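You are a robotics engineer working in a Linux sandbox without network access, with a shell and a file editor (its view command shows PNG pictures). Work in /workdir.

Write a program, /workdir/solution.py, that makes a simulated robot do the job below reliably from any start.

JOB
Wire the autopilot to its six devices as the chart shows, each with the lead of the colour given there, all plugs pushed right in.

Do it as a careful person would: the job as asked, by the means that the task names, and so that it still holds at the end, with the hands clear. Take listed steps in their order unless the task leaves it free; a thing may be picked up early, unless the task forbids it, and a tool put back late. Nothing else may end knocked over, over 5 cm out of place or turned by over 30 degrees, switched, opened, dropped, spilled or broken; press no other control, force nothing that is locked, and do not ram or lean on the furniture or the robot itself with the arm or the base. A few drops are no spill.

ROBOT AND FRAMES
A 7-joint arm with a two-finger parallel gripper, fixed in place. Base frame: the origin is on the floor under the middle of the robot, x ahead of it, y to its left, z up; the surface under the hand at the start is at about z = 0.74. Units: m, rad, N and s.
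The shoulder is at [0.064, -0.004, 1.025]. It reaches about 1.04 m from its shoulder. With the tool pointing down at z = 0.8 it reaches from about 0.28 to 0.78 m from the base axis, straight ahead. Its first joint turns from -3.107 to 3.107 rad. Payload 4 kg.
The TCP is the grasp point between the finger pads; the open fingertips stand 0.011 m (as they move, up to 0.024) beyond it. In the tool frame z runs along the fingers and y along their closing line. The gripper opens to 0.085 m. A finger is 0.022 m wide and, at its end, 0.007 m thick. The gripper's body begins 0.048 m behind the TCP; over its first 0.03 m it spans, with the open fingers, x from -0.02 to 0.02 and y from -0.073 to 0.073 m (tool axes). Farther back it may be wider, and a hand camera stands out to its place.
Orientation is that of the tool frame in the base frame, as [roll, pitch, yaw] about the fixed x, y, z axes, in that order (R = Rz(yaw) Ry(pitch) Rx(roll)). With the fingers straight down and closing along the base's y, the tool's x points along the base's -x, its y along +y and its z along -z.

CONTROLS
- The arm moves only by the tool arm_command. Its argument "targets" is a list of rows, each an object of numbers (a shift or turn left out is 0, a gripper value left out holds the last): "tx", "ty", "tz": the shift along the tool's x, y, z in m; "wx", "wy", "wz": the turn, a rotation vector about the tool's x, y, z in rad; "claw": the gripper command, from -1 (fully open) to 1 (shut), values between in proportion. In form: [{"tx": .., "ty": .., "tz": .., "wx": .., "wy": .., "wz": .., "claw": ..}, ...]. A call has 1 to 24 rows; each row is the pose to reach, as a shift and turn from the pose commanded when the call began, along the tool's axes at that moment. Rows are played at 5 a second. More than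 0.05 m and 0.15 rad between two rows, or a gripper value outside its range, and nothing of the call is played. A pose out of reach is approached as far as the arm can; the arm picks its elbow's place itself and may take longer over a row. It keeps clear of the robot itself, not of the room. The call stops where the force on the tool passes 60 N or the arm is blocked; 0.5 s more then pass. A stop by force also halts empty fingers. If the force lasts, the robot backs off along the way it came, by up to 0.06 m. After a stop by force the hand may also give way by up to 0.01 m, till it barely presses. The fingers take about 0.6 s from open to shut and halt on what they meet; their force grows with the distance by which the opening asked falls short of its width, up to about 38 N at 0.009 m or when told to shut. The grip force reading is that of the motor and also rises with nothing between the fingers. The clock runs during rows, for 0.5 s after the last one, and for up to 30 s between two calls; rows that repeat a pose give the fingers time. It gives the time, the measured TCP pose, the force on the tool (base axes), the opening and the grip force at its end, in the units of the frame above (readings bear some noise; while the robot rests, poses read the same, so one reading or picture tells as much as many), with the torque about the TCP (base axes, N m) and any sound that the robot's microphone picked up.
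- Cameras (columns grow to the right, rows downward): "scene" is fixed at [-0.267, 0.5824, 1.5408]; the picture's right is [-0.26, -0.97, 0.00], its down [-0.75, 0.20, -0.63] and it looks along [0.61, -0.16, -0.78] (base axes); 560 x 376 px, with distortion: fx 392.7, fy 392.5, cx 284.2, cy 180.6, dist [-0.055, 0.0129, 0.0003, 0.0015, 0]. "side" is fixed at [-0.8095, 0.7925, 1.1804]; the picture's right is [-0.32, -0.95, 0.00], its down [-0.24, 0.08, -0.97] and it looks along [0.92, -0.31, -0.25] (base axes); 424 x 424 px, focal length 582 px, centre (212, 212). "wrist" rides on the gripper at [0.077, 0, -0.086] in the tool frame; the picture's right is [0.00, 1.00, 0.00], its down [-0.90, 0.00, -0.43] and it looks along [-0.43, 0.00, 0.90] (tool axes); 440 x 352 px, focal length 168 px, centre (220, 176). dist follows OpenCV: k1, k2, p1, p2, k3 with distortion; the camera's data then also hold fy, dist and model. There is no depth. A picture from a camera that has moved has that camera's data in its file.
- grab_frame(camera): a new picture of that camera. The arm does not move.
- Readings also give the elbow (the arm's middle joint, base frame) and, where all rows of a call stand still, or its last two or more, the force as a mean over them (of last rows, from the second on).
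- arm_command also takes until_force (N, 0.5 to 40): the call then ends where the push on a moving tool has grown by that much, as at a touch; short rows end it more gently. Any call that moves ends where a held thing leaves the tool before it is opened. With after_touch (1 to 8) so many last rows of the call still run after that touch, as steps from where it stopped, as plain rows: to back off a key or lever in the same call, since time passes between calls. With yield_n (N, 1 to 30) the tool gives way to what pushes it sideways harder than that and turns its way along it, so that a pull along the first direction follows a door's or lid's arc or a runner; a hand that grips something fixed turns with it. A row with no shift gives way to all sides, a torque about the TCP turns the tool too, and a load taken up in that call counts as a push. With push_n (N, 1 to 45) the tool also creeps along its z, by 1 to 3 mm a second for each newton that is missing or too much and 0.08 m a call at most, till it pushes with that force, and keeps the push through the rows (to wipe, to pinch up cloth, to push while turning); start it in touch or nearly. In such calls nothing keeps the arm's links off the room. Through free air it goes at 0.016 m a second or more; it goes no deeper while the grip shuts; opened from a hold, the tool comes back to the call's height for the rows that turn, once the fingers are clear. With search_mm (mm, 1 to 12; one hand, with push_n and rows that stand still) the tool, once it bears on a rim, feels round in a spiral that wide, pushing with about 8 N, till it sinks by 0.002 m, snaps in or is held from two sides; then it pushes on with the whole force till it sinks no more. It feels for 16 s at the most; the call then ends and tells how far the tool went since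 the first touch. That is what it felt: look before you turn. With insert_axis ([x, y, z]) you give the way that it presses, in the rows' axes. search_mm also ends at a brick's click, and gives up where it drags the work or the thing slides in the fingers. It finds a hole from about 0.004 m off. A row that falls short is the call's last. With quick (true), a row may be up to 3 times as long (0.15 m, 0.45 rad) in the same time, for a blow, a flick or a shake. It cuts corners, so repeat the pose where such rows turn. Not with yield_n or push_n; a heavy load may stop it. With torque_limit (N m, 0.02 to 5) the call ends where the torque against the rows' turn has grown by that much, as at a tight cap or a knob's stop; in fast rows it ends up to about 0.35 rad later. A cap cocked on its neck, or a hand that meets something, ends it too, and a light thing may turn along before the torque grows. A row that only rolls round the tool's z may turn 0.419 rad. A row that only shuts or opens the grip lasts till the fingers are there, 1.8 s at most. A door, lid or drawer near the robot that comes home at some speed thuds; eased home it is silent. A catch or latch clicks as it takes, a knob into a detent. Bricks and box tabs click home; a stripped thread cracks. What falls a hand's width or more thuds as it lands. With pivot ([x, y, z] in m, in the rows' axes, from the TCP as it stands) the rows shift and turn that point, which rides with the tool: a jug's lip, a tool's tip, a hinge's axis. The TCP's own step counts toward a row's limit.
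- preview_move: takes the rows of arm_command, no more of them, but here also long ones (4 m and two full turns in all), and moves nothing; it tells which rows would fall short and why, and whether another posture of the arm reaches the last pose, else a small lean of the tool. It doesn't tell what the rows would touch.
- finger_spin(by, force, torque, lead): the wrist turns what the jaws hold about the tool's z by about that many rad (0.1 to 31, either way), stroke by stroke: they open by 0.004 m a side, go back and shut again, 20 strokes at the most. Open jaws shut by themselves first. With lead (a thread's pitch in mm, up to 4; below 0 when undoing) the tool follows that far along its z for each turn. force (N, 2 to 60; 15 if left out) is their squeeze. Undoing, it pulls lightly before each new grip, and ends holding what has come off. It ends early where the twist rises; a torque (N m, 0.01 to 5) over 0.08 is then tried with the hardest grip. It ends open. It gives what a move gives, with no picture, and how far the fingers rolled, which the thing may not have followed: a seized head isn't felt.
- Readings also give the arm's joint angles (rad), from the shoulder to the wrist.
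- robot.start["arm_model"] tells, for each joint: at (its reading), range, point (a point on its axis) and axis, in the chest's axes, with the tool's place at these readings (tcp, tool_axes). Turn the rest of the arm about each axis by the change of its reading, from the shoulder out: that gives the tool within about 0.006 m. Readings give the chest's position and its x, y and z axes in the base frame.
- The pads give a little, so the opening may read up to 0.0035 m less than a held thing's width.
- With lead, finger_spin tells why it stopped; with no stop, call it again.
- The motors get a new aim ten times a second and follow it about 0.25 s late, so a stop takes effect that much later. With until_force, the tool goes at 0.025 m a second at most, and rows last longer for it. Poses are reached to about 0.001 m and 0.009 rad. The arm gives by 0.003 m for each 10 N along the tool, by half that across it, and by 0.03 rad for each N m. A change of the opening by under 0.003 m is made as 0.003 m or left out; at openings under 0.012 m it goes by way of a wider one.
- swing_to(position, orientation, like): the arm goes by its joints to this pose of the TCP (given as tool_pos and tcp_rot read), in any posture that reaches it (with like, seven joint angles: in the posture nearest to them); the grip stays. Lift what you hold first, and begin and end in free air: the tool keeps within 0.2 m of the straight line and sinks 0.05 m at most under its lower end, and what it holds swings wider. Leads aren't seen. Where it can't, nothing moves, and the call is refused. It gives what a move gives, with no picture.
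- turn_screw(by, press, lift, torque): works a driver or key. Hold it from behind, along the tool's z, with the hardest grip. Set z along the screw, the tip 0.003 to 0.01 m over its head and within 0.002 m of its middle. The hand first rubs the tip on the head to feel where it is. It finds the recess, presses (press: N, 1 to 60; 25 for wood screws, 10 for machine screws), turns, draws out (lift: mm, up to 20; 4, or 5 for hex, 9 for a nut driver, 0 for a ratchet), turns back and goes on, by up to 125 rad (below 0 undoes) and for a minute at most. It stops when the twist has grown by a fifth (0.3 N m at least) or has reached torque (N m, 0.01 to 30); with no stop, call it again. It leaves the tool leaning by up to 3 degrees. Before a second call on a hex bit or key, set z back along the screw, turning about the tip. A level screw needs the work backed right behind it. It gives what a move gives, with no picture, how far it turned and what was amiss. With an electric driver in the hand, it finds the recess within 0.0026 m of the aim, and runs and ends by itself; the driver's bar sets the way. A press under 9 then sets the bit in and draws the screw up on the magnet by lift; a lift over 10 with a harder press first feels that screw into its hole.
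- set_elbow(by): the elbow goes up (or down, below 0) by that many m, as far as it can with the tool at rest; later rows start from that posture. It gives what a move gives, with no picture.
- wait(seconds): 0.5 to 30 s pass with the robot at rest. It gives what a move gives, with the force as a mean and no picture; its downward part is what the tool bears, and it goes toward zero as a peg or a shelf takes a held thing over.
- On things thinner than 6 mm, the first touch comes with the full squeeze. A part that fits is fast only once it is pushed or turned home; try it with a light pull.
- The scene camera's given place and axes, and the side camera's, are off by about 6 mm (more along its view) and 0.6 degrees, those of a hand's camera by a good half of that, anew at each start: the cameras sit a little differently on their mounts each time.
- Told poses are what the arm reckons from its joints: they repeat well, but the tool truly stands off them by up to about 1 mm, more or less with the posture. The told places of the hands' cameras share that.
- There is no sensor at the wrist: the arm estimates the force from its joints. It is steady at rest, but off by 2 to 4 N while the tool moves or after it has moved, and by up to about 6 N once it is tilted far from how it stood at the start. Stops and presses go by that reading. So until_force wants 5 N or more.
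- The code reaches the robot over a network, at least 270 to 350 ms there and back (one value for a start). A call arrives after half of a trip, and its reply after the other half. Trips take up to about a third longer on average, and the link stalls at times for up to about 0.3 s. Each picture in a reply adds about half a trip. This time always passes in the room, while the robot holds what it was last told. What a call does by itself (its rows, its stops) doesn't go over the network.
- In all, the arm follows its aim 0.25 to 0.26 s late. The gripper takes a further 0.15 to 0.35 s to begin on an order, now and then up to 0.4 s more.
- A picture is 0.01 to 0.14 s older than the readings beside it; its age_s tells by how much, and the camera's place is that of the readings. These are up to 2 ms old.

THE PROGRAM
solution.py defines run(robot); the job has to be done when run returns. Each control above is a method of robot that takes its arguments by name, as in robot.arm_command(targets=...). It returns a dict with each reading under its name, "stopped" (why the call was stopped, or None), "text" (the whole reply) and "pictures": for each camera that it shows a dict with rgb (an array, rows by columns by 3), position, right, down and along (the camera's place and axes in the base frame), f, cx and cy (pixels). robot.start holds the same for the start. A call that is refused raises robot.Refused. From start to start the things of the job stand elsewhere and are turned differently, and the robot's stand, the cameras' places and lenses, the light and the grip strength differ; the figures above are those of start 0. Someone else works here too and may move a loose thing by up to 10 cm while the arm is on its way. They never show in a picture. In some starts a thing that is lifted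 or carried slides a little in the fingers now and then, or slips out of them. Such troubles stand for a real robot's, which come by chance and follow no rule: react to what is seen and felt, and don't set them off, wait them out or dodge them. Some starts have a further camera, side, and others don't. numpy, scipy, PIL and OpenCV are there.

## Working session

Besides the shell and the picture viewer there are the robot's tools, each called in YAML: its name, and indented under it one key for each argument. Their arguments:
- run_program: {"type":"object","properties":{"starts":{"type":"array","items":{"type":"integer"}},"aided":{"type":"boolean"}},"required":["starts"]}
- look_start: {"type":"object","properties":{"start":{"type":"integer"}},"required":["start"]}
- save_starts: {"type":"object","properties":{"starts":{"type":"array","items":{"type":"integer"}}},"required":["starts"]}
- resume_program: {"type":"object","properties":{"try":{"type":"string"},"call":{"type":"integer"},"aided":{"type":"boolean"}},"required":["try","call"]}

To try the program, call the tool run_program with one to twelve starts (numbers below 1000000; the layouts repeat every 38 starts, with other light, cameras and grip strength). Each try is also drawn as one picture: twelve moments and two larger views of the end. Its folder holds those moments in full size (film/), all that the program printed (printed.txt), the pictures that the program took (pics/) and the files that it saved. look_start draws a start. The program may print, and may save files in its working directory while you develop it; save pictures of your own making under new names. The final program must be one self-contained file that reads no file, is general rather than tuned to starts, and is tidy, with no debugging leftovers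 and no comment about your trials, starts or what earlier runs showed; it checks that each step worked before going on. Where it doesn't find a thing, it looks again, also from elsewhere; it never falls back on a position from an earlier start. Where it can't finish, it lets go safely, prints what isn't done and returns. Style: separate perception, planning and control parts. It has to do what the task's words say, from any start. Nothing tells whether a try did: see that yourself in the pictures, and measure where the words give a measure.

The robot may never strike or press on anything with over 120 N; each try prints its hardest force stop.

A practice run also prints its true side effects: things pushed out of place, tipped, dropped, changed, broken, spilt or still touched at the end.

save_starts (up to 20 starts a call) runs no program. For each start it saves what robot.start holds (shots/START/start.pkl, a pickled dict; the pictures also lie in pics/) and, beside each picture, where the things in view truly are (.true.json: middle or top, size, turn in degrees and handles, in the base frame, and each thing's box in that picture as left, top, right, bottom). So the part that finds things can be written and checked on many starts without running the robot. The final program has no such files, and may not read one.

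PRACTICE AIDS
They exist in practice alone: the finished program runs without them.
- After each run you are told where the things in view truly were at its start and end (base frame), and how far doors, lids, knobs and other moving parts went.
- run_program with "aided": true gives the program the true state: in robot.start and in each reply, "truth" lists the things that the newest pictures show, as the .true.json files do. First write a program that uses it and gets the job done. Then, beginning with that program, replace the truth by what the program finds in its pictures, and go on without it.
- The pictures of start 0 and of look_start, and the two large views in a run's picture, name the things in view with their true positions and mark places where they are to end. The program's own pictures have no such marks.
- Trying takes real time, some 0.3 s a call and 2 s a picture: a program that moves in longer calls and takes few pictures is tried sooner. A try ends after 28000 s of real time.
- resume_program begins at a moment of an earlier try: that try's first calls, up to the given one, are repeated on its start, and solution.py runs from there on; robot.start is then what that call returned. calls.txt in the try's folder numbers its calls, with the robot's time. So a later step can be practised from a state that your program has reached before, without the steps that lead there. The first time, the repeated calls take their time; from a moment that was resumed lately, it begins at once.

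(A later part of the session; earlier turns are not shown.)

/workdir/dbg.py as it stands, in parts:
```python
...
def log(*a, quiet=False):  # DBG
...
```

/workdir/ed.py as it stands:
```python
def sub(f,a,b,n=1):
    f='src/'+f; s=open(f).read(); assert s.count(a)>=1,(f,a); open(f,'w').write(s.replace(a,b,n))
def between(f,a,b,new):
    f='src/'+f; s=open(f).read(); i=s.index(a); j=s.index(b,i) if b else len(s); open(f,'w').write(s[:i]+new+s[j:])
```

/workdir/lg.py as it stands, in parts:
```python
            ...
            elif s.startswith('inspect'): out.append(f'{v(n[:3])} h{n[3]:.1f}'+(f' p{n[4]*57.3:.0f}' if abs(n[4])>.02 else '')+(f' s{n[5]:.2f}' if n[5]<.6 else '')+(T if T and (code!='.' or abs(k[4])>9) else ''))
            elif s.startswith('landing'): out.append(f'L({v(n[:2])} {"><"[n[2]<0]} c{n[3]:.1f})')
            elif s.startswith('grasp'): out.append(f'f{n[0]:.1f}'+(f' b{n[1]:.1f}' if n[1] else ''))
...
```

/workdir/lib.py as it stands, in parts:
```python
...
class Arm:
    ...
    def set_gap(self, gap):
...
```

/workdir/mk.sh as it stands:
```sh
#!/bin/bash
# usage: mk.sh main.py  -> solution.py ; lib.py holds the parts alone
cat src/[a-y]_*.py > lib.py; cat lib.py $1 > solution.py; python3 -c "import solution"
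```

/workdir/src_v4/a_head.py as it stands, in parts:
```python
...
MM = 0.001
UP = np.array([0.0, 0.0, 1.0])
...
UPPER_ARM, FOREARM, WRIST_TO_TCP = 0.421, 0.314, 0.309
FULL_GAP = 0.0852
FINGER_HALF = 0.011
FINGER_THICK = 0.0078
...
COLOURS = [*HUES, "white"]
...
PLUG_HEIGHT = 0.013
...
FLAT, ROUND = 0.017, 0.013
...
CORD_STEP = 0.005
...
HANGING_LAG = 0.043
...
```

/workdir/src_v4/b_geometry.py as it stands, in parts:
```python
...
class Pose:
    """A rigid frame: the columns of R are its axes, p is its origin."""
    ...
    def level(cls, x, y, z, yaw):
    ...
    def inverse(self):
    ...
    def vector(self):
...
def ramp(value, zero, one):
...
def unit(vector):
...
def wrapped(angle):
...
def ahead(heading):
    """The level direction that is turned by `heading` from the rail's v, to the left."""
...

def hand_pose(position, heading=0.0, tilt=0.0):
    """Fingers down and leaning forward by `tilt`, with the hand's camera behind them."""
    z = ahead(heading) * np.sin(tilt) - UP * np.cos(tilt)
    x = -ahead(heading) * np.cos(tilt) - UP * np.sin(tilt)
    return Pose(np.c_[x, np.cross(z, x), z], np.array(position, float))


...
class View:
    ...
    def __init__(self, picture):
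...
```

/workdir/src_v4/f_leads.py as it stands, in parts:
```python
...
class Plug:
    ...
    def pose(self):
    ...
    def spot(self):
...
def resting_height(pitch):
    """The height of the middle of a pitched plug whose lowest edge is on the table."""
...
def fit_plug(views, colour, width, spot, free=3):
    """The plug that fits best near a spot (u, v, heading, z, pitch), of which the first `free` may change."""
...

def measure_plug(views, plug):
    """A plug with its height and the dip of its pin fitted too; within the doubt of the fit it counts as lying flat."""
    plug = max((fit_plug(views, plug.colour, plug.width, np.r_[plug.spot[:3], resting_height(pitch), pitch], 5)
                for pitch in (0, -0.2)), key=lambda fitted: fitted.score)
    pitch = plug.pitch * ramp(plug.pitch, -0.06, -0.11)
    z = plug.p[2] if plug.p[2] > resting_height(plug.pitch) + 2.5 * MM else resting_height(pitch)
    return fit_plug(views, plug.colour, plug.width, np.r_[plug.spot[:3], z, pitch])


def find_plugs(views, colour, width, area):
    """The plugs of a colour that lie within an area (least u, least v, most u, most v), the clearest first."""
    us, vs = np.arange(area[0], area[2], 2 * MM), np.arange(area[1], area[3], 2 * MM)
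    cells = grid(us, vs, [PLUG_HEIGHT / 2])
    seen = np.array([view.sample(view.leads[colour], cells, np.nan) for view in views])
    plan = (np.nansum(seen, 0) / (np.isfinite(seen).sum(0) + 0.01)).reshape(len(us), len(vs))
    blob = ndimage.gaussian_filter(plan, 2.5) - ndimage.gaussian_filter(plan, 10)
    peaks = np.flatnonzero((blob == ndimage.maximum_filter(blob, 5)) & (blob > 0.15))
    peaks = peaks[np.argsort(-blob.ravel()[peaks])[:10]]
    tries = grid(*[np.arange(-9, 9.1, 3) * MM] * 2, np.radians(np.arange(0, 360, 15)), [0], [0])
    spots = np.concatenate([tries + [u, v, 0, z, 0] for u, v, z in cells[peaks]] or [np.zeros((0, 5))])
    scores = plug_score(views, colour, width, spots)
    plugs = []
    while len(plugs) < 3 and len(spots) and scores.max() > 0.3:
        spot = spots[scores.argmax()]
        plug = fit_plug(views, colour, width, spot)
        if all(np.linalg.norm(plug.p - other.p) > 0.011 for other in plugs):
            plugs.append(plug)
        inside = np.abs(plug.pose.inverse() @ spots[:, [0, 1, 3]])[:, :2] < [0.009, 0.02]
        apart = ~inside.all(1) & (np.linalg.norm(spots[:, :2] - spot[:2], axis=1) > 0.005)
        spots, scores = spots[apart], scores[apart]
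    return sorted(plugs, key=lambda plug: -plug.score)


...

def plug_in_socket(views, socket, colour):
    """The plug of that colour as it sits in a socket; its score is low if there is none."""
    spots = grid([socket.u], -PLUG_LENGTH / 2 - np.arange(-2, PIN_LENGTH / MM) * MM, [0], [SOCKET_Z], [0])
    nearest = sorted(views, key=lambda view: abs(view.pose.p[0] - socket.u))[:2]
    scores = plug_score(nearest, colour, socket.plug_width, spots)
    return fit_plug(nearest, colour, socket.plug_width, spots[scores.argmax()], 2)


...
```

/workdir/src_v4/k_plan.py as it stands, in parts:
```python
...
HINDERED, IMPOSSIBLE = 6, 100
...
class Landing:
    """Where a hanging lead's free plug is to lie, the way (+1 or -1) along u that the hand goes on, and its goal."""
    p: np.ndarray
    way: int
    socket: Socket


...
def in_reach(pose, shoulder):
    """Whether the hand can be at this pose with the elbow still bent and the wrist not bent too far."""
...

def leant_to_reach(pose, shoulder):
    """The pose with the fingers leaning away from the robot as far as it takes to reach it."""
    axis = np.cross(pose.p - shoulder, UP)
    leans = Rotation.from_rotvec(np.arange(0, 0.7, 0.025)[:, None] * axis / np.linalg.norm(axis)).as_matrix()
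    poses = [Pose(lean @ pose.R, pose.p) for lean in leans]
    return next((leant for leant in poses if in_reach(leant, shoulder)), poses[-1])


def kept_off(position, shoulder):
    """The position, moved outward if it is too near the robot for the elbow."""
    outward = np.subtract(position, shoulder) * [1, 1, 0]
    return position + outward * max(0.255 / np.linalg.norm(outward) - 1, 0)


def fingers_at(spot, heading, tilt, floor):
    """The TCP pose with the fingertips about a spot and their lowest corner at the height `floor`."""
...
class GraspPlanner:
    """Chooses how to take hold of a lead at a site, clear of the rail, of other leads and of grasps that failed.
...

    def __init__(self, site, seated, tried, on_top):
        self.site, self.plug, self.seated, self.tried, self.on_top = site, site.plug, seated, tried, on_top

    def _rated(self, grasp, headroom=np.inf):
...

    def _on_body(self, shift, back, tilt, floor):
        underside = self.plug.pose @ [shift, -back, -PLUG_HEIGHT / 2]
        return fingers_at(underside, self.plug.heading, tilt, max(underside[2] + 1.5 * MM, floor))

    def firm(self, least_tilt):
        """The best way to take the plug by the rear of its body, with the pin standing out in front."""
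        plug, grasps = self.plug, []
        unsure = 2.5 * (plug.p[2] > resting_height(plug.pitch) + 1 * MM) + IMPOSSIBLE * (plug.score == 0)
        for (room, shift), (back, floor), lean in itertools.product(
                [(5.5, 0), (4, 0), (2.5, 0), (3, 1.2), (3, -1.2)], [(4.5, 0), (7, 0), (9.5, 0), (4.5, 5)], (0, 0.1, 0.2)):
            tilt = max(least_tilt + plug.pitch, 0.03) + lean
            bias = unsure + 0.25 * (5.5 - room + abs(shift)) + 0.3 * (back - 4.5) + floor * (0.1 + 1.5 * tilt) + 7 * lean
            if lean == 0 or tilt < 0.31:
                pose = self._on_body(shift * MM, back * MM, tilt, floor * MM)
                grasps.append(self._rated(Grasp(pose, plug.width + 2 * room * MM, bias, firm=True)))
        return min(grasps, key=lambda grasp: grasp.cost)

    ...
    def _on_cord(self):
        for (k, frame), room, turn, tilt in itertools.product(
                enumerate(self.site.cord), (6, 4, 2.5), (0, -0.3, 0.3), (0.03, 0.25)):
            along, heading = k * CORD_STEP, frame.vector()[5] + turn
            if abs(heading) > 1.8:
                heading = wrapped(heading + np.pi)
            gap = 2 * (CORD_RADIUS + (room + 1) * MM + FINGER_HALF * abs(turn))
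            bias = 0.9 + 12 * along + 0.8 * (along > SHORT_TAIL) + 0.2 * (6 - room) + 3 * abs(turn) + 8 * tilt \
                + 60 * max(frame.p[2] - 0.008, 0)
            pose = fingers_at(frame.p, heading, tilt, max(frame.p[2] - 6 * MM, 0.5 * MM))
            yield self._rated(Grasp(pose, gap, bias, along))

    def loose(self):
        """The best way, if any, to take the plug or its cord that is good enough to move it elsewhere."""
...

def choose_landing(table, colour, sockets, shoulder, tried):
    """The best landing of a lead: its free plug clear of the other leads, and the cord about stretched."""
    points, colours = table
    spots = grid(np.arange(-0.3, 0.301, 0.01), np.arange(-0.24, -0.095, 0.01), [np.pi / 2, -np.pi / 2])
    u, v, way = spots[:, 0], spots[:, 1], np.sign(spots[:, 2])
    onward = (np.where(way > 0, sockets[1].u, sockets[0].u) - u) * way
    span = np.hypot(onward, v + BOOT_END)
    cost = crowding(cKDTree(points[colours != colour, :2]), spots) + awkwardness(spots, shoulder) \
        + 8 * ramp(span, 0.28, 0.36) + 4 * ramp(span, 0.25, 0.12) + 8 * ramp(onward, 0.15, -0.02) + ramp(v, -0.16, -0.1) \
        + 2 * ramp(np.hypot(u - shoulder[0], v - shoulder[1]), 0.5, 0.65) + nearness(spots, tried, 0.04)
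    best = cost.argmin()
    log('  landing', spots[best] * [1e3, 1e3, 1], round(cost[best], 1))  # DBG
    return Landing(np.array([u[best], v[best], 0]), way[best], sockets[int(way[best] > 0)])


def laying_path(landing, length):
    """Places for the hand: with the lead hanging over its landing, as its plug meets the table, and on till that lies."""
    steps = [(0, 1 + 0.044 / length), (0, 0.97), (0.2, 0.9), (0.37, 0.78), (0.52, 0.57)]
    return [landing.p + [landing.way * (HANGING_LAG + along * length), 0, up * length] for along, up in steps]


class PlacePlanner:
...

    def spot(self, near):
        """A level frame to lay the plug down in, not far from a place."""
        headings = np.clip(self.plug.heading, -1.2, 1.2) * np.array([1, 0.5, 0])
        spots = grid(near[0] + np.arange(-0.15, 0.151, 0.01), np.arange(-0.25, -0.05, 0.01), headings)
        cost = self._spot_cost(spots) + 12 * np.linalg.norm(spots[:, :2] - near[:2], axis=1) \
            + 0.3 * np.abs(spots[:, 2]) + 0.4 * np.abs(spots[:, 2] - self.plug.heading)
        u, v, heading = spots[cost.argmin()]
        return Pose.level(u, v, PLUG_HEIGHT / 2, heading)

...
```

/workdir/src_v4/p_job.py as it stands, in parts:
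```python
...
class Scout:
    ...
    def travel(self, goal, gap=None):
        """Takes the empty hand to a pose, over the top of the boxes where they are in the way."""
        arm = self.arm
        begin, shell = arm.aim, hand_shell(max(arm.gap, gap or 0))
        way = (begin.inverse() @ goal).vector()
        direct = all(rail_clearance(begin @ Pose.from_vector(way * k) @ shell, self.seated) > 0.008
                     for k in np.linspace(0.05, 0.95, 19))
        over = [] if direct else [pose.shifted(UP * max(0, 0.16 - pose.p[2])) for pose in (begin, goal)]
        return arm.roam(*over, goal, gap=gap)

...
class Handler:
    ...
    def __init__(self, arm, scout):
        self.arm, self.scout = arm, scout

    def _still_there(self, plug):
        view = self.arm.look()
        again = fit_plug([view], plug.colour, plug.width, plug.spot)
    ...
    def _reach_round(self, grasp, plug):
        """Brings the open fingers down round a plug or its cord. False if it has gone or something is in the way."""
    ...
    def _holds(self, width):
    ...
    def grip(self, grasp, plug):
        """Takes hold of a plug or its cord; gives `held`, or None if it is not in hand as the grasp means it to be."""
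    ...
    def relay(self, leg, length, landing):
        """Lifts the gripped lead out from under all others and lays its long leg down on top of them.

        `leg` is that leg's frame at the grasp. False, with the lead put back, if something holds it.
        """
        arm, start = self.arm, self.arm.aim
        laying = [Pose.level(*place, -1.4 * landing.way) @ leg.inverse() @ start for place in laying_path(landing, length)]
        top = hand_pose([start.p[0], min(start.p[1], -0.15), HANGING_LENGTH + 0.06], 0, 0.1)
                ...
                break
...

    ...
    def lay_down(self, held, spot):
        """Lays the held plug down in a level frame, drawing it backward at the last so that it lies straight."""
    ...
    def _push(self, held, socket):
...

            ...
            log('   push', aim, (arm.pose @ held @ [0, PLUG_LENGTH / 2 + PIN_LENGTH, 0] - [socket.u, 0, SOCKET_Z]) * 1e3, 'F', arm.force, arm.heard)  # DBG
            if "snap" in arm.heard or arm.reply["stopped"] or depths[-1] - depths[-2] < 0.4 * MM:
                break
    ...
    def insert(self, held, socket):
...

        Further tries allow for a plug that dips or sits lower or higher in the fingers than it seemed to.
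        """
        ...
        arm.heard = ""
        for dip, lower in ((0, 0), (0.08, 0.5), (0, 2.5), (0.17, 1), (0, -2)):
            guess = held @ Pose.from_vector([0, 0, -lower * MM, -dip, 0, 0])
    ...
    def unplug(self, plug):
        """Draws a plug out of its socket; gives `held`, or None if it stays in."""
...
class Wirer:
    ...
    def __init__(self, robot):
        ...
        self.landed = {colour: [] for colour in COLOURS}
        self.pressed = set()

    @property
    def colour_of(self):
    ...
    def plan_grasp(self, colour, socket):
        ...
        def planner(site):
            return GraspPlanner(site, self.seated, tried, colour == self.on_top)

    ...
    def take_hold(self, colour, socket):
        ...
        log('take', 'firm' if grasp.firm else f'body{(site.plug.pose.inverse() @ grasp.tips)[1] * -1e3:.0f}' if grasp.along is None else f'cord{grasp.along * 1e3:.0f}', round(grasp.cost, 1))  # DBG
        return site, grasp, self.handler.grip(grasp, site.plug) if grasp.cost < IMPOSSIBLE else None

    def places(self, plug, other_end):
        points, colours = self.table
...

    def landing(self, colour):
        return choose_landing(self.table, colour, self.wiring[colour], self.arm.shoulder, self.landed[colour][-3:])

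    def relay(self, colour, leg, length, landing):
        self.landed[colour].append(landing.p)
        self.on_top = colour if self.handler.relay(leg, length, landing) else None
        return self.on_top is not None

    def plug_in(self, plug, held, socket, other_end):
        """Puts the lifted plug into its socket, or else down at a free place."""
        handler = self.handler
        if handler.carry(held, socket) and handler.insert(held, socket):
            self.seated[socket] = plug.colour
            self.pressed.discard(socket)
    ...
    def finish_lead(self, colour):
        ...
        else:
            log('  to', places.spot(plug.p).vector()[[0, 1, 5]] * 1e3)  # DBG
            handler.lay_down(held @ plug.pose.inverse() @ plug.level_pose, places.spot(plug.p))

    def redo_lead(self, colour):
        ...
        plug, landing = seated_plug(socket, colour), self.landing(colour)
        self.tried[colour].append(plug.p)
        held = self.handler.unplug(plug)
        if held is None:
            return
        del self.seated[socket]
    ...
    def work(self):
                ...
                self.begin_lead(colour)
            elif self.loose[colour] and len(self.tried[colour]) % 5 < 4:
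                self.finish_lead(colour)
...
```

```bash
cd /workdir; for s in 4 10 36 29 9 12 33; do python3 lg.py 022_start$s f | cut -c1-360; done; grep -h '  over' runs/022_*/log.txt | sed 's/.*\[//; s/\]//' | python3 -c "
import sys,numpy as np
a=np.array([[float(x) for x in l.split()] for l in sys.stdin]); print(np.round(a.min(0),2),np.round(a.max(0),2)); print(np.sort(a[:,6]).round(1))"
```

```text
022_start4 .I........... 1139s attempts 14
   157s blueB #9 -120,-197,11 h-1.5 p-25 true(-0,-3,-0 T-31 y3) f0.0 gap17.1 before true(-1,-2,2 T22 y1) | 3.5/5 3.5/16 | 4.3/4 4.2/13 | 3.4/5 3.4/15 | 5.1/3 5.1/11 | 3.6/4 3.6/15 F
   1139s whiteB #54 10,-192,6 h-1.6 true(0,-1,0 T0 y-180) f2.9 press True 0.0133 ! felt AIRSPEED 0.84 True OK
022_start10 ....I..r...... 1237s attempts 14
   390s blueA L(-90,-210 < c0.0) #20 -150,-78,6 h0.3 true(-0,1,-1 T0 y0) f0.0 gap16.7 before true(1,2,-1 T10 y-0) | 1.5/8 2.5/14 3.0/35 4.8/38 | 2.8/5 2.8/13 | 2.3/5 2.3/14 | 2.7/7 2.8/13 | 3.4/7 4.6/13 4.6/32
   700s redA L(50,-180 > c0.0) #32 151,-158,6 h-0.0 f6.7 b1.0 #33 110,-158,6 h-0.0 f8.2 b1.0 cord25 2.2 gap2.9
022_start36 ...ta...rg.IIIIU4.... 1693s attempts 21
   324s yellowB #16 -274,-131,6 h1.8 true(0,-1,0 T-3 y-2) f3.1 firm 3.1 F touched 7
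   363s yellowB #19 -275,-131,6 h1.8 true(0,-2,0 T-2 y-0) f5.3 cord15 1.9 gap1.9 to -285,-90 h1.2
   638s orangeA L(-20,-170 > c0.0) #33 -54,-72,6 h0.2 true(1,0,-1 T0 y1) f4.9 b0.8 #34 -12,-65,6 h0.2 true(2,0,-1 T0 y-0) f25.2 b1.0 cord30 2.3 gap2.7
   727s orangeA L(260,-210 < c0.0) #36 282,-172,7 h-2.0 true(1,1,2 T0 y178) f0.0 gap17.9
   878s orangeB #43 7,-201,6 h1.3 true(-1,-2,2 T10 y-176) f0.0 gap13.3 before true(1,0,3 T10 y180) | 0.8/9 0.8/18 | 1.4/9 1.4/17 | 0.9/10 0.6/19 | 2.1/6 2.0/14 | 3.4/5 3.4/13
   974s orangeB #47 46,-100,6 h0.5 true(-0,-1,4 T14 y-175) f2.1 gap13.3 before true(2,-0,4 T14 y180) | 1.5/8 1.4/17 | 2.3/7 2.2/15 | 1.4/9 1.4/18 | 3.3/6 3.2/15 | 1.4/8 1.4/18
   1060s orangeB #51 62,-139,6 h0.4 true(-1,-0,5 T16 y-171) f0.0 gap13.3 before true(1,2,5 T16 y180) | -0.3/11 -0.4/21 | 0.6/11 0.5/19 | -0.4/13 -0.5/22 | 1.6/7 1.6/18 | -0.3/9 -0.4/20
   1150s orangeB #55 14,-139,6 h0.7 true(-1,-0,4 T15 y-172) f0.0 gap13.3 before true(1,2,4 T14 y180) | -0.4/13 -0.5/21 | 0.5/14 0.3/23 | -0.5/13 -0.7/23 | 1.5/7 1.4/17 | -0.4/14 -0.4/22
   1237s orangeB L(260,-210 < c0.0)  pop unplug [-1.98  0.99 -0.7 ] 0.0129 before true(2,0,-1 T0 y180) | 2.2/9 3.9/14 9.2/28 OK
   1329s orangeB #61 260,-203,9 h-1.1 true(-0,2,-1 T0 y1) f2.5 before true(1,2,-2 T0 y-0) | -0.7/12 -0.5/21 | 1.1/10 1.7/17 3.8/32 4.9/34 | 5.1/2 5.1/10 | 2.8/6 4.5/12 9.3/24 OK
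022_start29 ......Brg.gagaU4Br.... 1647s attempts 22
   532s blueA L(-110,-210 < c0.0) #28 -120,-111,6 h-0.3 true(-1,0,-1 T0 y-1) f3.0 b0.5 #29 -157,-98,6 h-0.3 true(-1,-1,-1 T0 y-0) f8.6 b1.0 firm 3.0 gap16.8 F HELD -122,-116,172 F-3,4,-4 put back 0.0168 lag [ 4.51 -0.82 -2.79  2.72 16.24 - STOP:None [ 4.33 -0.65 -3.26  1.   16.25 -5.8 ] [ 1.03  0.8  -0.7 HELD -124,-126,125 F-1,0,-1
   596s blueA L(-70,-200 < c0.1) #32 -120,-134,10 h-0.0 p-16 true(-2,-1,-1 T-18 y-1) f7.0 b1.0 #33 -154,-116,6 h-0.0 true(-1,-0,-1 T0 y-0) f25.7 b1.0 cord45 2.5 gap2.0
   686s blueA L(-40,-170 < c0.4) #35 -95,-208,6 h-0.9 true(-0,-3,1 T0 y-1) f0.0 gap12.8
   837s blueB #42 -34,-175,11 h-1.4 true(2,-1,-1 T0 y178) f2.5 gap13.2
   879s blueB #45 -34,-176,11 h-1.4 true(2,-1,-1 T0 y177) f4.5 body-8 0.6 gap13.2 to -74,-210 h-1.2
   933s blueB #48 -63,-227,11 h-1.8 true(-2,-1,-1 T0 y-174) f2.5 gap13.2
   979s blueB #51 -64,-231,11 h-1.9 true(-1,-1,-2 T0 y-175) f4.5 body-8 0.6 gap12.8 to -104,-210 h-1.2 F
   1034s blueB L(-110,-210 < c1.1)  pop unplug [-1.7  -0.27  1.  ] 0.0172 before true(-1,1,-1 T-4 y180) | 2.6/8 5.1/13 9.1/25 OK
   1131s blueB #56 -102,-193,15 h-1.7 p-22 true(-0,-1,-5 T-31 y2) f2.5 before true(-1,-0,-4 T-9 y-0) | -0.1/11 -0.0/21 | -0.1/13 -0.1/23 | 0.3/14 0.2/23 | 1.9/8 3.7/16 8.9/26 OK
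   1213s greenA L(-60,-200 > c0.0) #60 280,-71,6 h-0.4 true(-1,0,-1 T0 y-0) f19.5 #61 319,-85,6 h-0.4 true(-1,-0,-1 T0 y-1) f6.0 b1.0 body-0 1.7 gap17.2 F HELD 277,-71,135 F-1,1,-5 put back 0.0168
   1268s greenA L(-20,-210 > c0.0) #64 318,-85,6 h-0.4 true(-1,-1,-1 T0 y-0) f6.2 b1.0 #65 281,-69,6 h-0.5 true(-1,-0,-1 T0 y-0) f8.3 b0.5 cord25 2.2 gap2.7
022_start9 .........a.er.gga3 1367s attempts 18
   868s orangeB #41 -66,-110,14 h1.2 p-15 true(2,1,-5 T-25 y-1) f10.9 b1.0 body0 1.4 gap13.2 to -16,-180 h1.2 F
   983s blueA L(-80,-210 < c0.0) #48 -242,-35,6 h1.2 true(0,1,-0 T2 y-179) f123.2 b1.0 #49 -228,-18,6 h0.7 true(1,-0,-0 T-1 y-179) f126.9 b1.0 cord120 3.4 gap0.0
   1027s blueA L(-80,-210 < c0.1) #51 -241,-36,6 h1.2 true(1,0,-0 T2 y-180) f124.3 b1.0 #52 -227,-18,6 h0.6 true(0,0,-0 T-1 y-179) f126.3 b1.0 follow follow cord55 10.3 gap2.9
   1240s blueB #60 -121,-222,6 h-1.2 true(1,-0,0 T0 y29) f0.0 gap13.2
   1279s blueB #63 -121,-221,6 h-1.2 true(1,-2,2 T0 y87) f2.0 gap13.2
   1316s blueB #66 -122,-220,6 h-1.2 true(1,-0,2 T0 y88) f4.0 body-8 0.6 gap12.7 to -172,-210 h-1.2
   1367s blueB #69 -186,-195,13 h-1.6 p-16 true(-2,-0,-5 T-22 y-178) f2.5 before true(0,2,-4 T-6 y180) | -0.1/9 -0.1/19 | 0.5/10 0.5/18 | 0.6/9 4.3/15 9.0/29 OK
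022_start12 ......r....er.gga. 1439s attempts 18
   575s greenA L(-50,-210 > c0.0) #28 284,-48,6 h0.1 true(1,-0,-2 T0 y-1) f6.0 b1.0 #29 242,-53,6 h0.1 true(1,-1,-2 T0 y0) f6.9 b1.0 cord25 2.2 gap3.0
   1025s orangeA L(10,-210 > c0.0) #47 29,-85,6 h-1.2 true(1,0,-2 T0 y-41) f7.3 b1.0 #48 -72,-29,6 h-0.2 s0.46 true(2,8,-2 T0 y-13) f126.3 b1.0 cord85 3.0 gap0.0
   1065s orangeA L(10,-210 > c0.0) #50 28,-85,6 h-1.2 true(0,1,-2 T0 y-116) f7.7 b1.0 #51 -111,-174,6 h2.7 s0.45 f21.1 b1.0 cord45 3.1 gap2.2
   1278s orangeB #57 236,-211,6 h-2.3 true(1,1,1 T0 y-180) f0.0 gap17.8
   1329s orangeB #60 236,-210,6 h-2.3 true(1,2,1 T0 y180) f2.0 gap18.1
   1379s orangeB #63 237,-209,6 h-2.3 true(2,2,2 T2 y178) f4.0 body-8 0.7 gap18.1 to 257,-170 h-1.2
022_start33 ..r...a.2.r.... 1269s attempts 15
   217s yellowA L(40,-130 < c0.9) #12 85,-35,6 h-0.2 true(-0,-1,-2 T0 y-0) f6.0 b1.0 #13 44,-31,6 h-0.2 true(-0,-0,-2 T0 y1) f6.0 b1.0 cord25 2.2 gap2.7
   576s orangeB #27 -3,-215,6 h1.8 true(-0,0,-2 T0 y-0) f14.5 body-16 1.4 gap13.2 to 47,-150 h1.2
   696s yellowA L(-50,-210 < c0.0) #34 -279,-119,9 h2.0 p-10 true(-1,0,-2 T-15 y-1) f0.0 before true(0,-1,-2 T-6 y-0) | 1.1/11 1.2/19 | 2.7/5 4.7/11 9.3/26 OK
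   886s greenA L(-60,-200 > c0.0) #42 278,-90,6 h0.2 true(-0,1,-2 T0 y-0) f20.2 b1.0 #43 237,-98,6 h0.2 true(0,1,-2 T0 y-0) f19.0 b1.0 cord25 2.2 gap2.7
[-1.81  0.3  -2.12  0.88 -2.77 -1.87 -2.7 ] [ 1.08  0.71  2.24  1.59  2.76 -1.57  2.68]
[-2.7 -2.6 -2.6 -2.5 -2.5 -2.5 -2.4 -2.3 -2.3 -2.2 -2.2 -2.2 -2.2 -2.2
 -2.2 -2.2 -2.2 -2.2 -2.2 -2.1 -2.1 -2.1 -2.1 -2.  -2.  -2.  -1.9 -1.9
 -1.8 -1.2 -1.1 -0.9 -0.8 -0.8 -0.6 -0.6 -0.4 -0.4 -0.3  0.1  0.1  0.2
  0.2  0.2  0.3  0.3  0.3  0.3  0.3  0.3  0.3  0.3  0.4  0.4  0.4  0.4
  0.4  0.5  0.5  0.5  0.5  0.5  0.5  0.5  0.5  0.6  0.6  0.6  0.6  0.6
  0.6  0.6  0.6  0.7  0.7  0.7  0.7  0.8  0.8  0.9  0.9  1.   1.   1.1
  1.2  1.3  1.8  1.8  1.8  2.7]
```

```bash
cd /workdir; ./mk.sh dbg.py; time python3 t42.py
```

```text
200
0/d031   yel h 1.3 T  -9 z  8.7 sec 12.8 | used   -5 z  7.5 | free   -6 z  9.9 s0.83
10/d051  blu h 0.1 T  -5 z  7.4 sec 13.1 | used   -2 z  7.0 | free   -5 z  7.5 s0.81
12/d048  ora h-0.2 T   0 z  6.0 sec 13.0 | used   -0 z  6.5 | free    8 z  8.1 s0.48
12/d057  ora h-2.3 T   0 z  9.0 sec 18.0 | used   -0 z  6.5 | free   -2 z  8.0 s0.83
12/d060  ora h-2.3 T   0 z  9.0 sec 18.0 | used   -0 z  6.5 | free   -2 z  9.0 s0.83
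12/d063  ora h-2.3 T   2 z  9.8 sec 17.8 | used    0 z  6.5 | free    2 z  9.1 s0.82
12/d066  ora h-1.5 T  -1 z  8.1 sec 15.4 | used   -0 z  6.5 | free    1 z  7.5 s0.86
2/d011   blu h-1.1 T  -1 z  9.1 sec 17.4 | used   -0 z  6.6 | free    1 z  9.8 s0.66
2/d014   blu h-1.1 T  -3 z  9.2 sec 16.2 | used   -6 z  7.7 | free   -1 z 10.4 s0.65
2/d017   blu h-1.1 T  -3 z  9.2 sec 16.2 | used   -5 z  7.5 | free   -6 z  7.7 s0.66
2/d020   blu h-0.6 T   0 z  8.0 sec 17.0 | used   -0 z  6.5 | free   -4 z  7.3 s0.69
2/d025   blu h-1.0 T  -8 z 10.6 sec 16.4 | used   -9 z  8.4 | free   -9 z  8.4 s0.64
2/d028   blu h-1.0 T -10 z 10.8 sec 17.4 | used  -10 z  8.7 | free   -5 z 12.1 s0.64
2/d031   blu h-1.0 T -10 z 10.8 sec 17.4 | used  -10 z  8.7 | free   -6 z 12.5 s0.64
2/d034   blu h-0.6 T -19 z 12.5 sec 16.8 | used  -15 z 13.6 | free  -17 z 12.4 s0.64
2/d039   blu h-0.9 T   0 z  8.0 sec 17.0 | used   -0 z  6.5 | free   -3 z  7.2 s0.66
2/d042   blu h-0.9 T   0 z  9.0 sec 17.0 | used   -0 z  6.5 | free   -3 z  7.2 s0.66
2/d045   blu h-0.9 T   0 z  9.0 sec 17.0 | used   -0 z  6.5 | free   -3 z  7.4 s0.66
2/d048   blu h-0.9 T   0 z  9.0 sec 17.0 | used   -2 z  6.8 | free   -5 z  7.5 s0.66
2/d052   blu h-0.9 T -11 z 10.9 sec 16.8 | used  -11 z  8.8 | free  -11 z  8.9 s0.64
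22/d055  yel h 1.4 T   3 z  6.8 sec 13.2 | used    0 z  6.5 | free    8 z  8.2 s0.84
24/d033  blu h-1.5 T   0 z  6.0 sec 13.0 | used    0 z  6.5 | free    6 z  7.8 s0.75
24/d040  yel h 1.7 T   0 z  8.0 sec 17.0 | used    0 z  9.9 | free    1 z  9.9 s0.71
24/d047  yel h 1.0 T -19 z 12.5 sec 16.8 | used   -1 z 12.7 | free  -12 z 15.5 s0.69
24/d050  yel h 1.1 T -15 z 11.2 sec 16.8 | used   -8 z 14.2 | free   -8 z 14.1 s0.70
24/d053  yel h 0.6 T -15 z 11.2 sec 16.8 | used  -12 z 13.4 | free  -13 z 12.2 s0.69
24/d056  yel h 0.6 T -15 z 11.2 sec 16.8 | used  -13 z 12.9 | free  -13 z 12.9 s0.70
24/d061  yel h 1.0 T -17 z 12.3 sec 17.8 | used   -9 z 14.8 | free   -9 z 14.7 s0.67
24/d064  yel h 0.9 T -13 z 11.0 sec 16.8 | used   -7 z 14.2 | free   -7 z 14.2 s0.71
24/d067  yel h 1.0 T -12 z 10.9 sec 17.3 | used   -7 z 13.3 | free   -7 z 13.4 s0.70
24/d070  yel h 0.7 T  -9 z 10.7 sec 16.9 | used   -8 z 11.0 | free   -8 z 11.0 s0.72
24/d075  yel h-2.6 T  11 z 13.1 sec 20.9 | used    0 z 12.7 | free   13 z 14.5 s0.76
24/d077  yel h-2.7 T  11 z 13.1 sec 20.9 | used    0 z 11.2 | free   14 z 14.5 s0.74
24/d079  yel h-2.6 T  11 z 13.1 sec 20.9 | used    0 z 15.0 | free   14 z 15.0 s0.74
24/d081  yel h-2.6 T  11 z 13.1 sec 20.9 | used    0 z 14.2 | free    5 z 11.0 s0.70
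29/d008  yel h-1.6 T   0 z  6.0 sec 13.0 | used    0 z  6.5 | free    7 z  8.0 s0.84
29/d032  blu h-0.0 T -18 z 10.4 sec 13.1 | used  -16 z  9.7 | free  -16 z 10.3 s0.81
29/d035  blu h-0.9 T   0 z  8.0 sec 17.0 | used    0 z  6.5 | free    4 z 10.1 s0.69
29/d038  blu h 1.8 T   0 z  8.0 sec 17.0 | used   -0 z  6.5 | free   -4 z  7.7 s0.75
29/d042  blu h-1.4 T   0 z 10.0 sec 19.0 | used    0 z 10.7 | free    1 z 10.6 s0.65
29/d045  blu h-1.4 T   0 z 10.0 sec 19.0 | used    0 z 10.9 | free    1 z 10.8 s0.62
29/d048  blu h-1.8 T   0 z 10.0 sec 19.0 | used    0 z 10.7 | free    1 z 10.7 s0.63
29/d051  blu h-1.9 T   0 z  9.0 sec 19.0 | used    0 z 10.7 | free    1 z 10.7 s0.64
29/d056  blu h-1.7 T -31 z 12.3 sec 13.4 | used  -22 z 14.5 | free  -22 z 14.5 s0.76
33/d030  ora h 1.2 T  -4 z  7.3 sec 13.7 | used   -0 z  6.5 | free   -3 z  7.8 s0.87
33/d034  yel h 2.0 T -15 z  9.2 sec 12.6 | used  -10 z  8.6 | free  -10 z  8.7 s0.81
33/d045  gre h-0.6 T  -7 z  7.5 sec 13.0 | used   -2 z  7.0 | free   -5 z  7.5 s0.90
36/d016  yel h 1.8 T  -3 z  7.2 sec 12.2 | used   -0 z  6.5 | free    7 z  8.0 s0.81
36/d036  ora h-2.0 T   0 z  9.0 sec 18.0 | used   -1 z  6.7 | free    2 z  9.9 s0.81
36/d043  ora h 1.3 T  10 z  8.2 sec 13.3 | used    0 z  6.5 | free    9 z  8.9 s0.87
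36/d047  ora h 0.5 T  14 z  9.9 sec 13.2 | used    0 z  6.5 | free   12 z  9.4 s0.87
36/d051  ora h 0.4 T  16 z 10.8 sec 16.3 | used    0 z  6.5 | free   14 z 11.1 s0.86
36/d055  ora h 0.6 T  15 z  9.8 sec 14.7 | used    0 z  6.5 | free   11 z 10.5 s0.85
36/d061  ora h-1.1 T   0 z  9.0 sec 18.0 | used    0 z  9.4 | free   -1 z  9.2 s0.75
4/d009   blu h-1.5 T -31 z 12.3 sec 13.4 | used  -25 z 11.1 | free  -25 z 11.1 s0.71
4/d013   blu h-1.1 T   3 z  7.8 sec 13.2 | used    0 z  6.5 | free    6 z  7.7 s0.77
4/d038   gre h-1.4 T -10 z  8.8 sec 13.3 | used   -8 z  8.2 | free   -8 z  8.2 s0.74
9/d036   ora h-0.3 T   0 z  6.0 sec 13.0 | used    0 z  6.5 | free    6 z  7.8 s0.85
9/d041   ora h 1.2 T -25 z 11.9 sec 15.0 | used  -15 z 14.3 | free  -15 z 14.4 s0.79
9/d060   blu h-1.2 T   0 z  8.0 sec 17.0 | used    0 z  6.5 | free    4 z  7.5 s0.73
9/d063   blu h-1.2 T   0 z  9.0 sec 17.0 | used    0 z  6.5 | free    3 z  9.0 s0.74
9/d066   blu h-1.2 T   0 z  9.0 sec 17.0 | used    0 z  6.5 | free    3 z  8.2 s0.73
9/d069   blu h-1.6 T -22 z 10.7 sec 12.1 | used  -16 z 12.6 | free  -16 z 12.7 s0.76
135 [-3.43 -2.8  -1.16 -0.09  2.23  5.    7.83]
real	1m11.415s
user	2m13.018s
sys	0m2.186s
```

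```bash
cd /workdir; cat > e7.py <<'EOF'
from ed import *
sub('a_head.py',"FULL_GAP = 0.0852\n","MOST_TURN = 2.2\nFULL_GAP = 0.0852\n")
sub('b_geometry.py','''def hand_pose(''','''def heading_of(direction):
    return np.arctan2(-direction[0], direction[1])


def hand_heading(pose):
    return heading_of(np.cross(pose.R[:, 1], UP))


def hand_pose(''')
between('f_leads.py','def measure_plug','def find_plugs','''def measure_plug(views, plug):
    """A plug with its height and pitch fitted too.

    Within the doubt of the fit it counts as lying flat; beyond that, the outline understates the pitch.
    """
    plug = max((fit_plug(views, plug.colour, plug.width, np.r_[plug.spot[:3], resting_height(pitch), pitch], 5)
                for pitch in (0, -0.2, 0.2)), key=lambda fitted: fitted.score)
    pitch = plug.pitch * (1.3 * ramp(plug.pitch, -0.055, -0.1) + 1.2 * ramp(plug.pitch, 0.135, 0.165))
    resting = max(resting_height(plug.pitch), resting_height(pitch))
    z = plug.p[2] if plug.p[2] > resting + (2.5 + 5 * abs(pitch)) * MM else resting_height(pitch)
    return fit_plug(views, plug.colour, plug.width, np.r_[plug.spot[:3], z, pitch])


''')
between('k_plan.py','def leant_to_reach','def kept_off','''def within_turn(heading, place, shoulder, spare=0.0):
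    """The nearest heading that the last joint can give the hand at a place, with an angle to spare."""
    bearing = heading_of(place - shoulder)
    return np.clip(heading, bearing - MOST_TURN + spare, bearing + MOST_TURN - spare)


def brought_in_reach(pose, shoulder):
    """The pose with the hand turned back, and the fingers leaning away from the robot, as far as it takes."""
    heading = hand_heading(pose)
    back = Pose.level(0, 0, 0, within_turn(heading, pose.p, shoulder) - heading).R
    leans = Rotation.from_rotvec(np.arange(0, 0.7, 0.025)[:, None] * unit(np.cross(pose.p - shoulder, UP))).as_matrix()
    poses = [Pose(lean @ back @ pose.R, pose.p) for lean in leans]
    return next((leant for leant in poses if in_reach(leant, shoulder)), poses[-1])


''')
sub('p_job.py','leant_to_reach','brought_in_reach',9)
sub('k_plan.py','''    """Where a hanging lead's free plug is to lie, the way (+1 or -1) along u that the hand goes on, and its goal."""
    p: np.ndarray
    way: int
    socket: Socket
''','''    """Where a hanging lead's free plug is to lie, and how the hand goes on from there.

    It goes one `way` (+1 or -1) along u to a socket, with the lead's upper end at this heading.
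    """
    p: np.ndarray
    way: int
    socket: Socket
    heading: float
''')
sub('k_plan.py','''    def __init__(self, site, seated, tried, on_top):
        self.site, self.plug, self.seated, self.tried, self.on_top = site, site.plug, seated, tried, on_top
''','''    def __init__(self, site, shoulder, seated, tried, on_top):
        self.site, self.plug, self.shoulder = site, site.plug, shoulder
        self.seated, self.tried, self.on_top = seated, tried, on_top

    def _can_turn(self, heading, spare=0.0):
        return within_turn(heading, self.plug.p, self.shoulder, spare) == heading

    def _either_way(self, heading):
        return heading if self._can_turn(heading, 0.35) else wrapped(heading + np.pi)
''')
sub('k_plan.py','''    def _on_body(self, shift, back, tilt, floor):
        underside = self.plug.pose @ [shift, -back, -PLUG_HEIGHT / 2]
        return fingers_at(underside, self.plug.heading, tilt,''','''    def _on_body(self, shift, back, heading, tilt, floor):
        underside = self.plug.pose @ [shift, -back, -PLUG_HEIGHT / 2]
        return fingers_at(underside, heading, tilt,''')
sub('k_plan.py','''        unsure = 2.5 * (plug.p[2] > resting_height(plug.pitch) + 1 * MM) + IMPOSSIBLE * (plug.score == 0)
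''','''        unsure = 2.5 * (plug.p[2] > resting_height(plug.pitch) + 1 * MM) \\
            + IMPOSSIBLE * (plug.score == 0 or not self._can_turn(plug.heading))
''')
sub('k_plan.py','''                pose = self._on_body(shift * MM, back * MM, tilt, floor * MM)
                grasps''','''                pose = self._on_body(shift * MM, back * MM, plug.heading, tilt, floor * MM)
                grasps''')
sub('k_plan.py','''            pose = self._on_body(shift * MM, back * MM, tilt, floor * MM)
            yield''','''            pose = self._on_body(shift * MM, back * MM, self._either_way(self.plug.heading), tilt, floor * MM)
            yield''')
sub('k_plan.py','''            along, heading = k * CORD_STEP, frame.vector()[5] + turn
            if abs(heading) > 1.8:
                heading = wrapped(heading + np.pi)
''','''            along, heading = k * CORD_STEP, self._either_way(frame.vector()[5] + turn)
''')
sub('k_plan.py','''def choose_landing(table, colour, sockets, shoulder, tried):
    """The best landing of a lead: its free plug clear of the other leads, and the cord about stretched."""
''','''def choose_landing(table, colour, sockets, shoulder, tried, twist):
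    """The best landing of a lead: its free plug clear of the other leads, and the cord about stretched.

    The hand makes up for a `twist` in the cord, so that the plug comes to lie on its broad side.
    """
''')
sub('k_plan.py','''    return Landing(np.array([u[best], v[best], 0]), way[best], sockets[int(way[best] > 0)])''','''    return Landing(np.array([u[best], v[best], 0]), way[best], sockets[int(way[best] > 0)], way[best] * (twist - 1.4))''')
sub('k_plan.py','''    return [landing.p + [landing.way * (HANGING_LAG + along * length), 0, up * length] for along, up in steps]''','''    above = landing.p + HANGING_LAG * ahead(landing.heading)
    return [Pose.level(*above + np.array([landing.way * along, 0, up]) * length, landing.heading) for along, up in steps]''')
sub('k_plan.py','"""Places for the hand: with the lead hanging over its landing, as its plug meets the table, and on till that lies."""','"""Frames for a lead\'s upper end: over the landing, as the free plug meets the table, and on till that lies."""')
sub('k_plan.py','''    def spot(self, near):
        """A level frame to lay the plug down in, not far from a place."""
        headings = np.clip(self.plug.heading, -1.2, 1.2) * np.array([1, 0.5, 0])
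''','''    def spot(self, near, offset=0.0):
        """A level frame to lay the plug down in, not far from a place; the hand heads off from it by `offset`."""
        headings = np.clip(self.plug.heading, -1.2, 1.2) * np.array([1, 0.5, 0])
        headings = within_turn(headings + offset, near, self.shoulder, 0.3) - offset
''')
sub('p_job.py','''        laying = [Pose.level(*place, -1.4 * landing.way) @ leg.inverse() @ start for place in laying_path(landing, length)]''','''        laying = [frame @ leg.inverse() @ start for frame in laying_path(landing, length)]''')
sub('p_job.py','GraspPlanner(site, self.seated,','GraspPlanner(site, self.arm.shoulder, self.seated,')
sub('p_job.py','''            log('  to', places.spot(plug.p).vector()[[0, 1, 5]] * 1e3)  # DBG
            handler.lay_down(held @ plug.pose.inverse() @ plug.level_pose, places.spot(plug.p))''','''            spot = places.spot(plug.p, hand_heading(grasp.pose) - plug.heading)
            log('  to', spot.vector()[[0, 1, 5]] * 1e3)  # DBG
            handler.lay_down(held @ plug.pose.inverse() @ plug.level_pose, spot)''')
# twist
sub('p_job.py','''        self.arm, self.scout = arm, scout

    def _still_there''','''        self.arm, self.scout = arm, scout
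        self.felt_on_side = False

    def _still_there''')
sub('p_job.py','''        arm = self.arm
        if not self._reach_round(grasp, plug):
            return None
        arm.set_gap(0.0)
        log('  gap', arm.gap)  # DBG
''','''        arm, self.felt_on_side = self.arm, False
        if not self._reach_round(grasp, plug):
            return None
        arm.set_gap(0.0)
        log('  gap', arm.gap)  # DBG
        self.felt_on_side = grasp.firm and self._holds(PLUG_HEIGHT if plug.width == FLAT else ROUND * np.sqrt(2))
''')
sub('p_job.py','''        self.pressed = set()

''','''        self.twists = dict.fromkeys(COLOURS, 0)
        self.on_side, self.pressed = set(), set()

''')
between('p_job.py',"        return site, grasp, self.handler.grip(grasp, site.plug) if","    def places",'''        if grasp.cost >= IMPOSSIBLE:
            return site, grasp, None
        held = self.handler.grip(grasp, site.plug)
        if self.handler.felt_on_side:
            self.tried[colour].append(grasp.tips)
            self.twists[colour] += colour not in self.on_side
            self.on_side.add(colour)
        return site, grasp, held

''')
between('p_job.py',"    def landing(self","    def plug_in",'''    def landing(self, colour):
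        """Where and how to lay a lead down: turned otherwise each time that one of its plugs lay on its side."""
        sockets = self.wiring[colour]
        twist = (0, 1, 0.5)[self.twists[colour] % 3] * np.pi / (2 if sockets[0].plug_width == FLAT else 4)
        return choose_landing(self.table, colour, sockets, self.arm.shoulder, self.landed[colour][-3:], twist)

    def relay(self, colour, leg, length, landing):
        self.landed[colour].append(landing.p)
        self.on_top = colour if self.handler.relay(leg, length, landing) else None
        self.on_side.discard(self.on_top)
        return self.on_top is not None

''')
sub('p_job.py',"elif self.loose[colour] and len(self.tried[colour]) % 5 < 4:","elif self.loose[colour] and colour not in self.on_side and len(self.tried[colour]) % 5 < 4:")
sub('p_job.py',"((0, 0), (0.08, 0.5), (0, 2.5), (0.17, 1), (0, -2))","((0, 0), (0.08, 0.5), (0, 2.5), (-0.15, -0.5), (0.17, 1), (0, -2))")
sub('p_job.py',"depths[-1] - depths[-2] < 0.4 * MM","depths[-1] - depths[-2] < 0.25 * MM")
sub('p_job.py',"Further tries allow for a plug that dips or sits lower or higher in the fingers than it seemed to.","Further tries allow for a plug that points or sits lower or higher in the fingers than it seemed to.")
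sub('k_plan.py',"log('  landing', spots[best] * [1e3, 1e3, 1], round(cost[best], 1))","log('  landing', spots[best] * [1e3, 1e3, 1], round(cost[best], 1), round(twist, 1))")
EOF
python3 e7.py; ./mk.sh dbg.py; python3 chk.py; python3 -c "
from lib import *
print([round(hand_heading(hand_pose([0,0,0],h,0.3)),2) for h in (-3,-1,0,2)])
sh=np.array([0.1,-0.5,0.285])
print([round(hand_heading(brought_in_reach(hand_pose([-.2,-.2,0.4],h,0.1),sh)),2) for h in (-3,-1.4,0,2,3.1)])
print([f.vector().round(3) for f in laying_path(Landing(np.array([-.1,-.2,0]),1,None,-1.4),.376)])
"
```

```text
undefined set()
unused set()
attrs? set()
[np.float64(-3.0), np.float64(-1.0), np.float64(0.0), np.float64(2.0)]
[np.float64(-1.42), np.float64(-1.4), np.float64(-0.0), np.float64(2.0), np.float64(2.99)]
[array([-0.058, -0.193,  0.42 ,  0.   ,  0.   , -1.4  ]), array([-0.058, -0.193,  0.365,  0.   ,  0.   , -1.4  ]), array([ 0.018, -0.193,  0.338,  0.   ,  0.   , -1.4  ]), array([ 0.081, -0.193,  0.293,  0.   ,  0.   , -1.4  ]), array([ 0.138, -0.193,  0.214,  0.   ,  0.   , -1.4  ])]
```

```bash
cd /workdir; python3 - <<'EOF'
from ed import *
sub('p_job.py','''        self.tried[colour].append(plug.p)
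        held = self.handler.unplug(plug)
''','''        self.tried[colour].append(plug.p)
        self.on_side.discard(colour)
        held = self.handler.unplug(plug)
''')
s=open('lg.py').read()
s=s.replace("c{n[3]:.1f})')","c{n[3]:.1f}'+(f' tw{n[4]}' if len(n)>4 and n[4] else '')+')')")
open('lg.py','w').write(s)
EOF
./mk.sh dbg.py; python3 chk.py
```

```text
undefined set()
unused set()
attrs? set()
```

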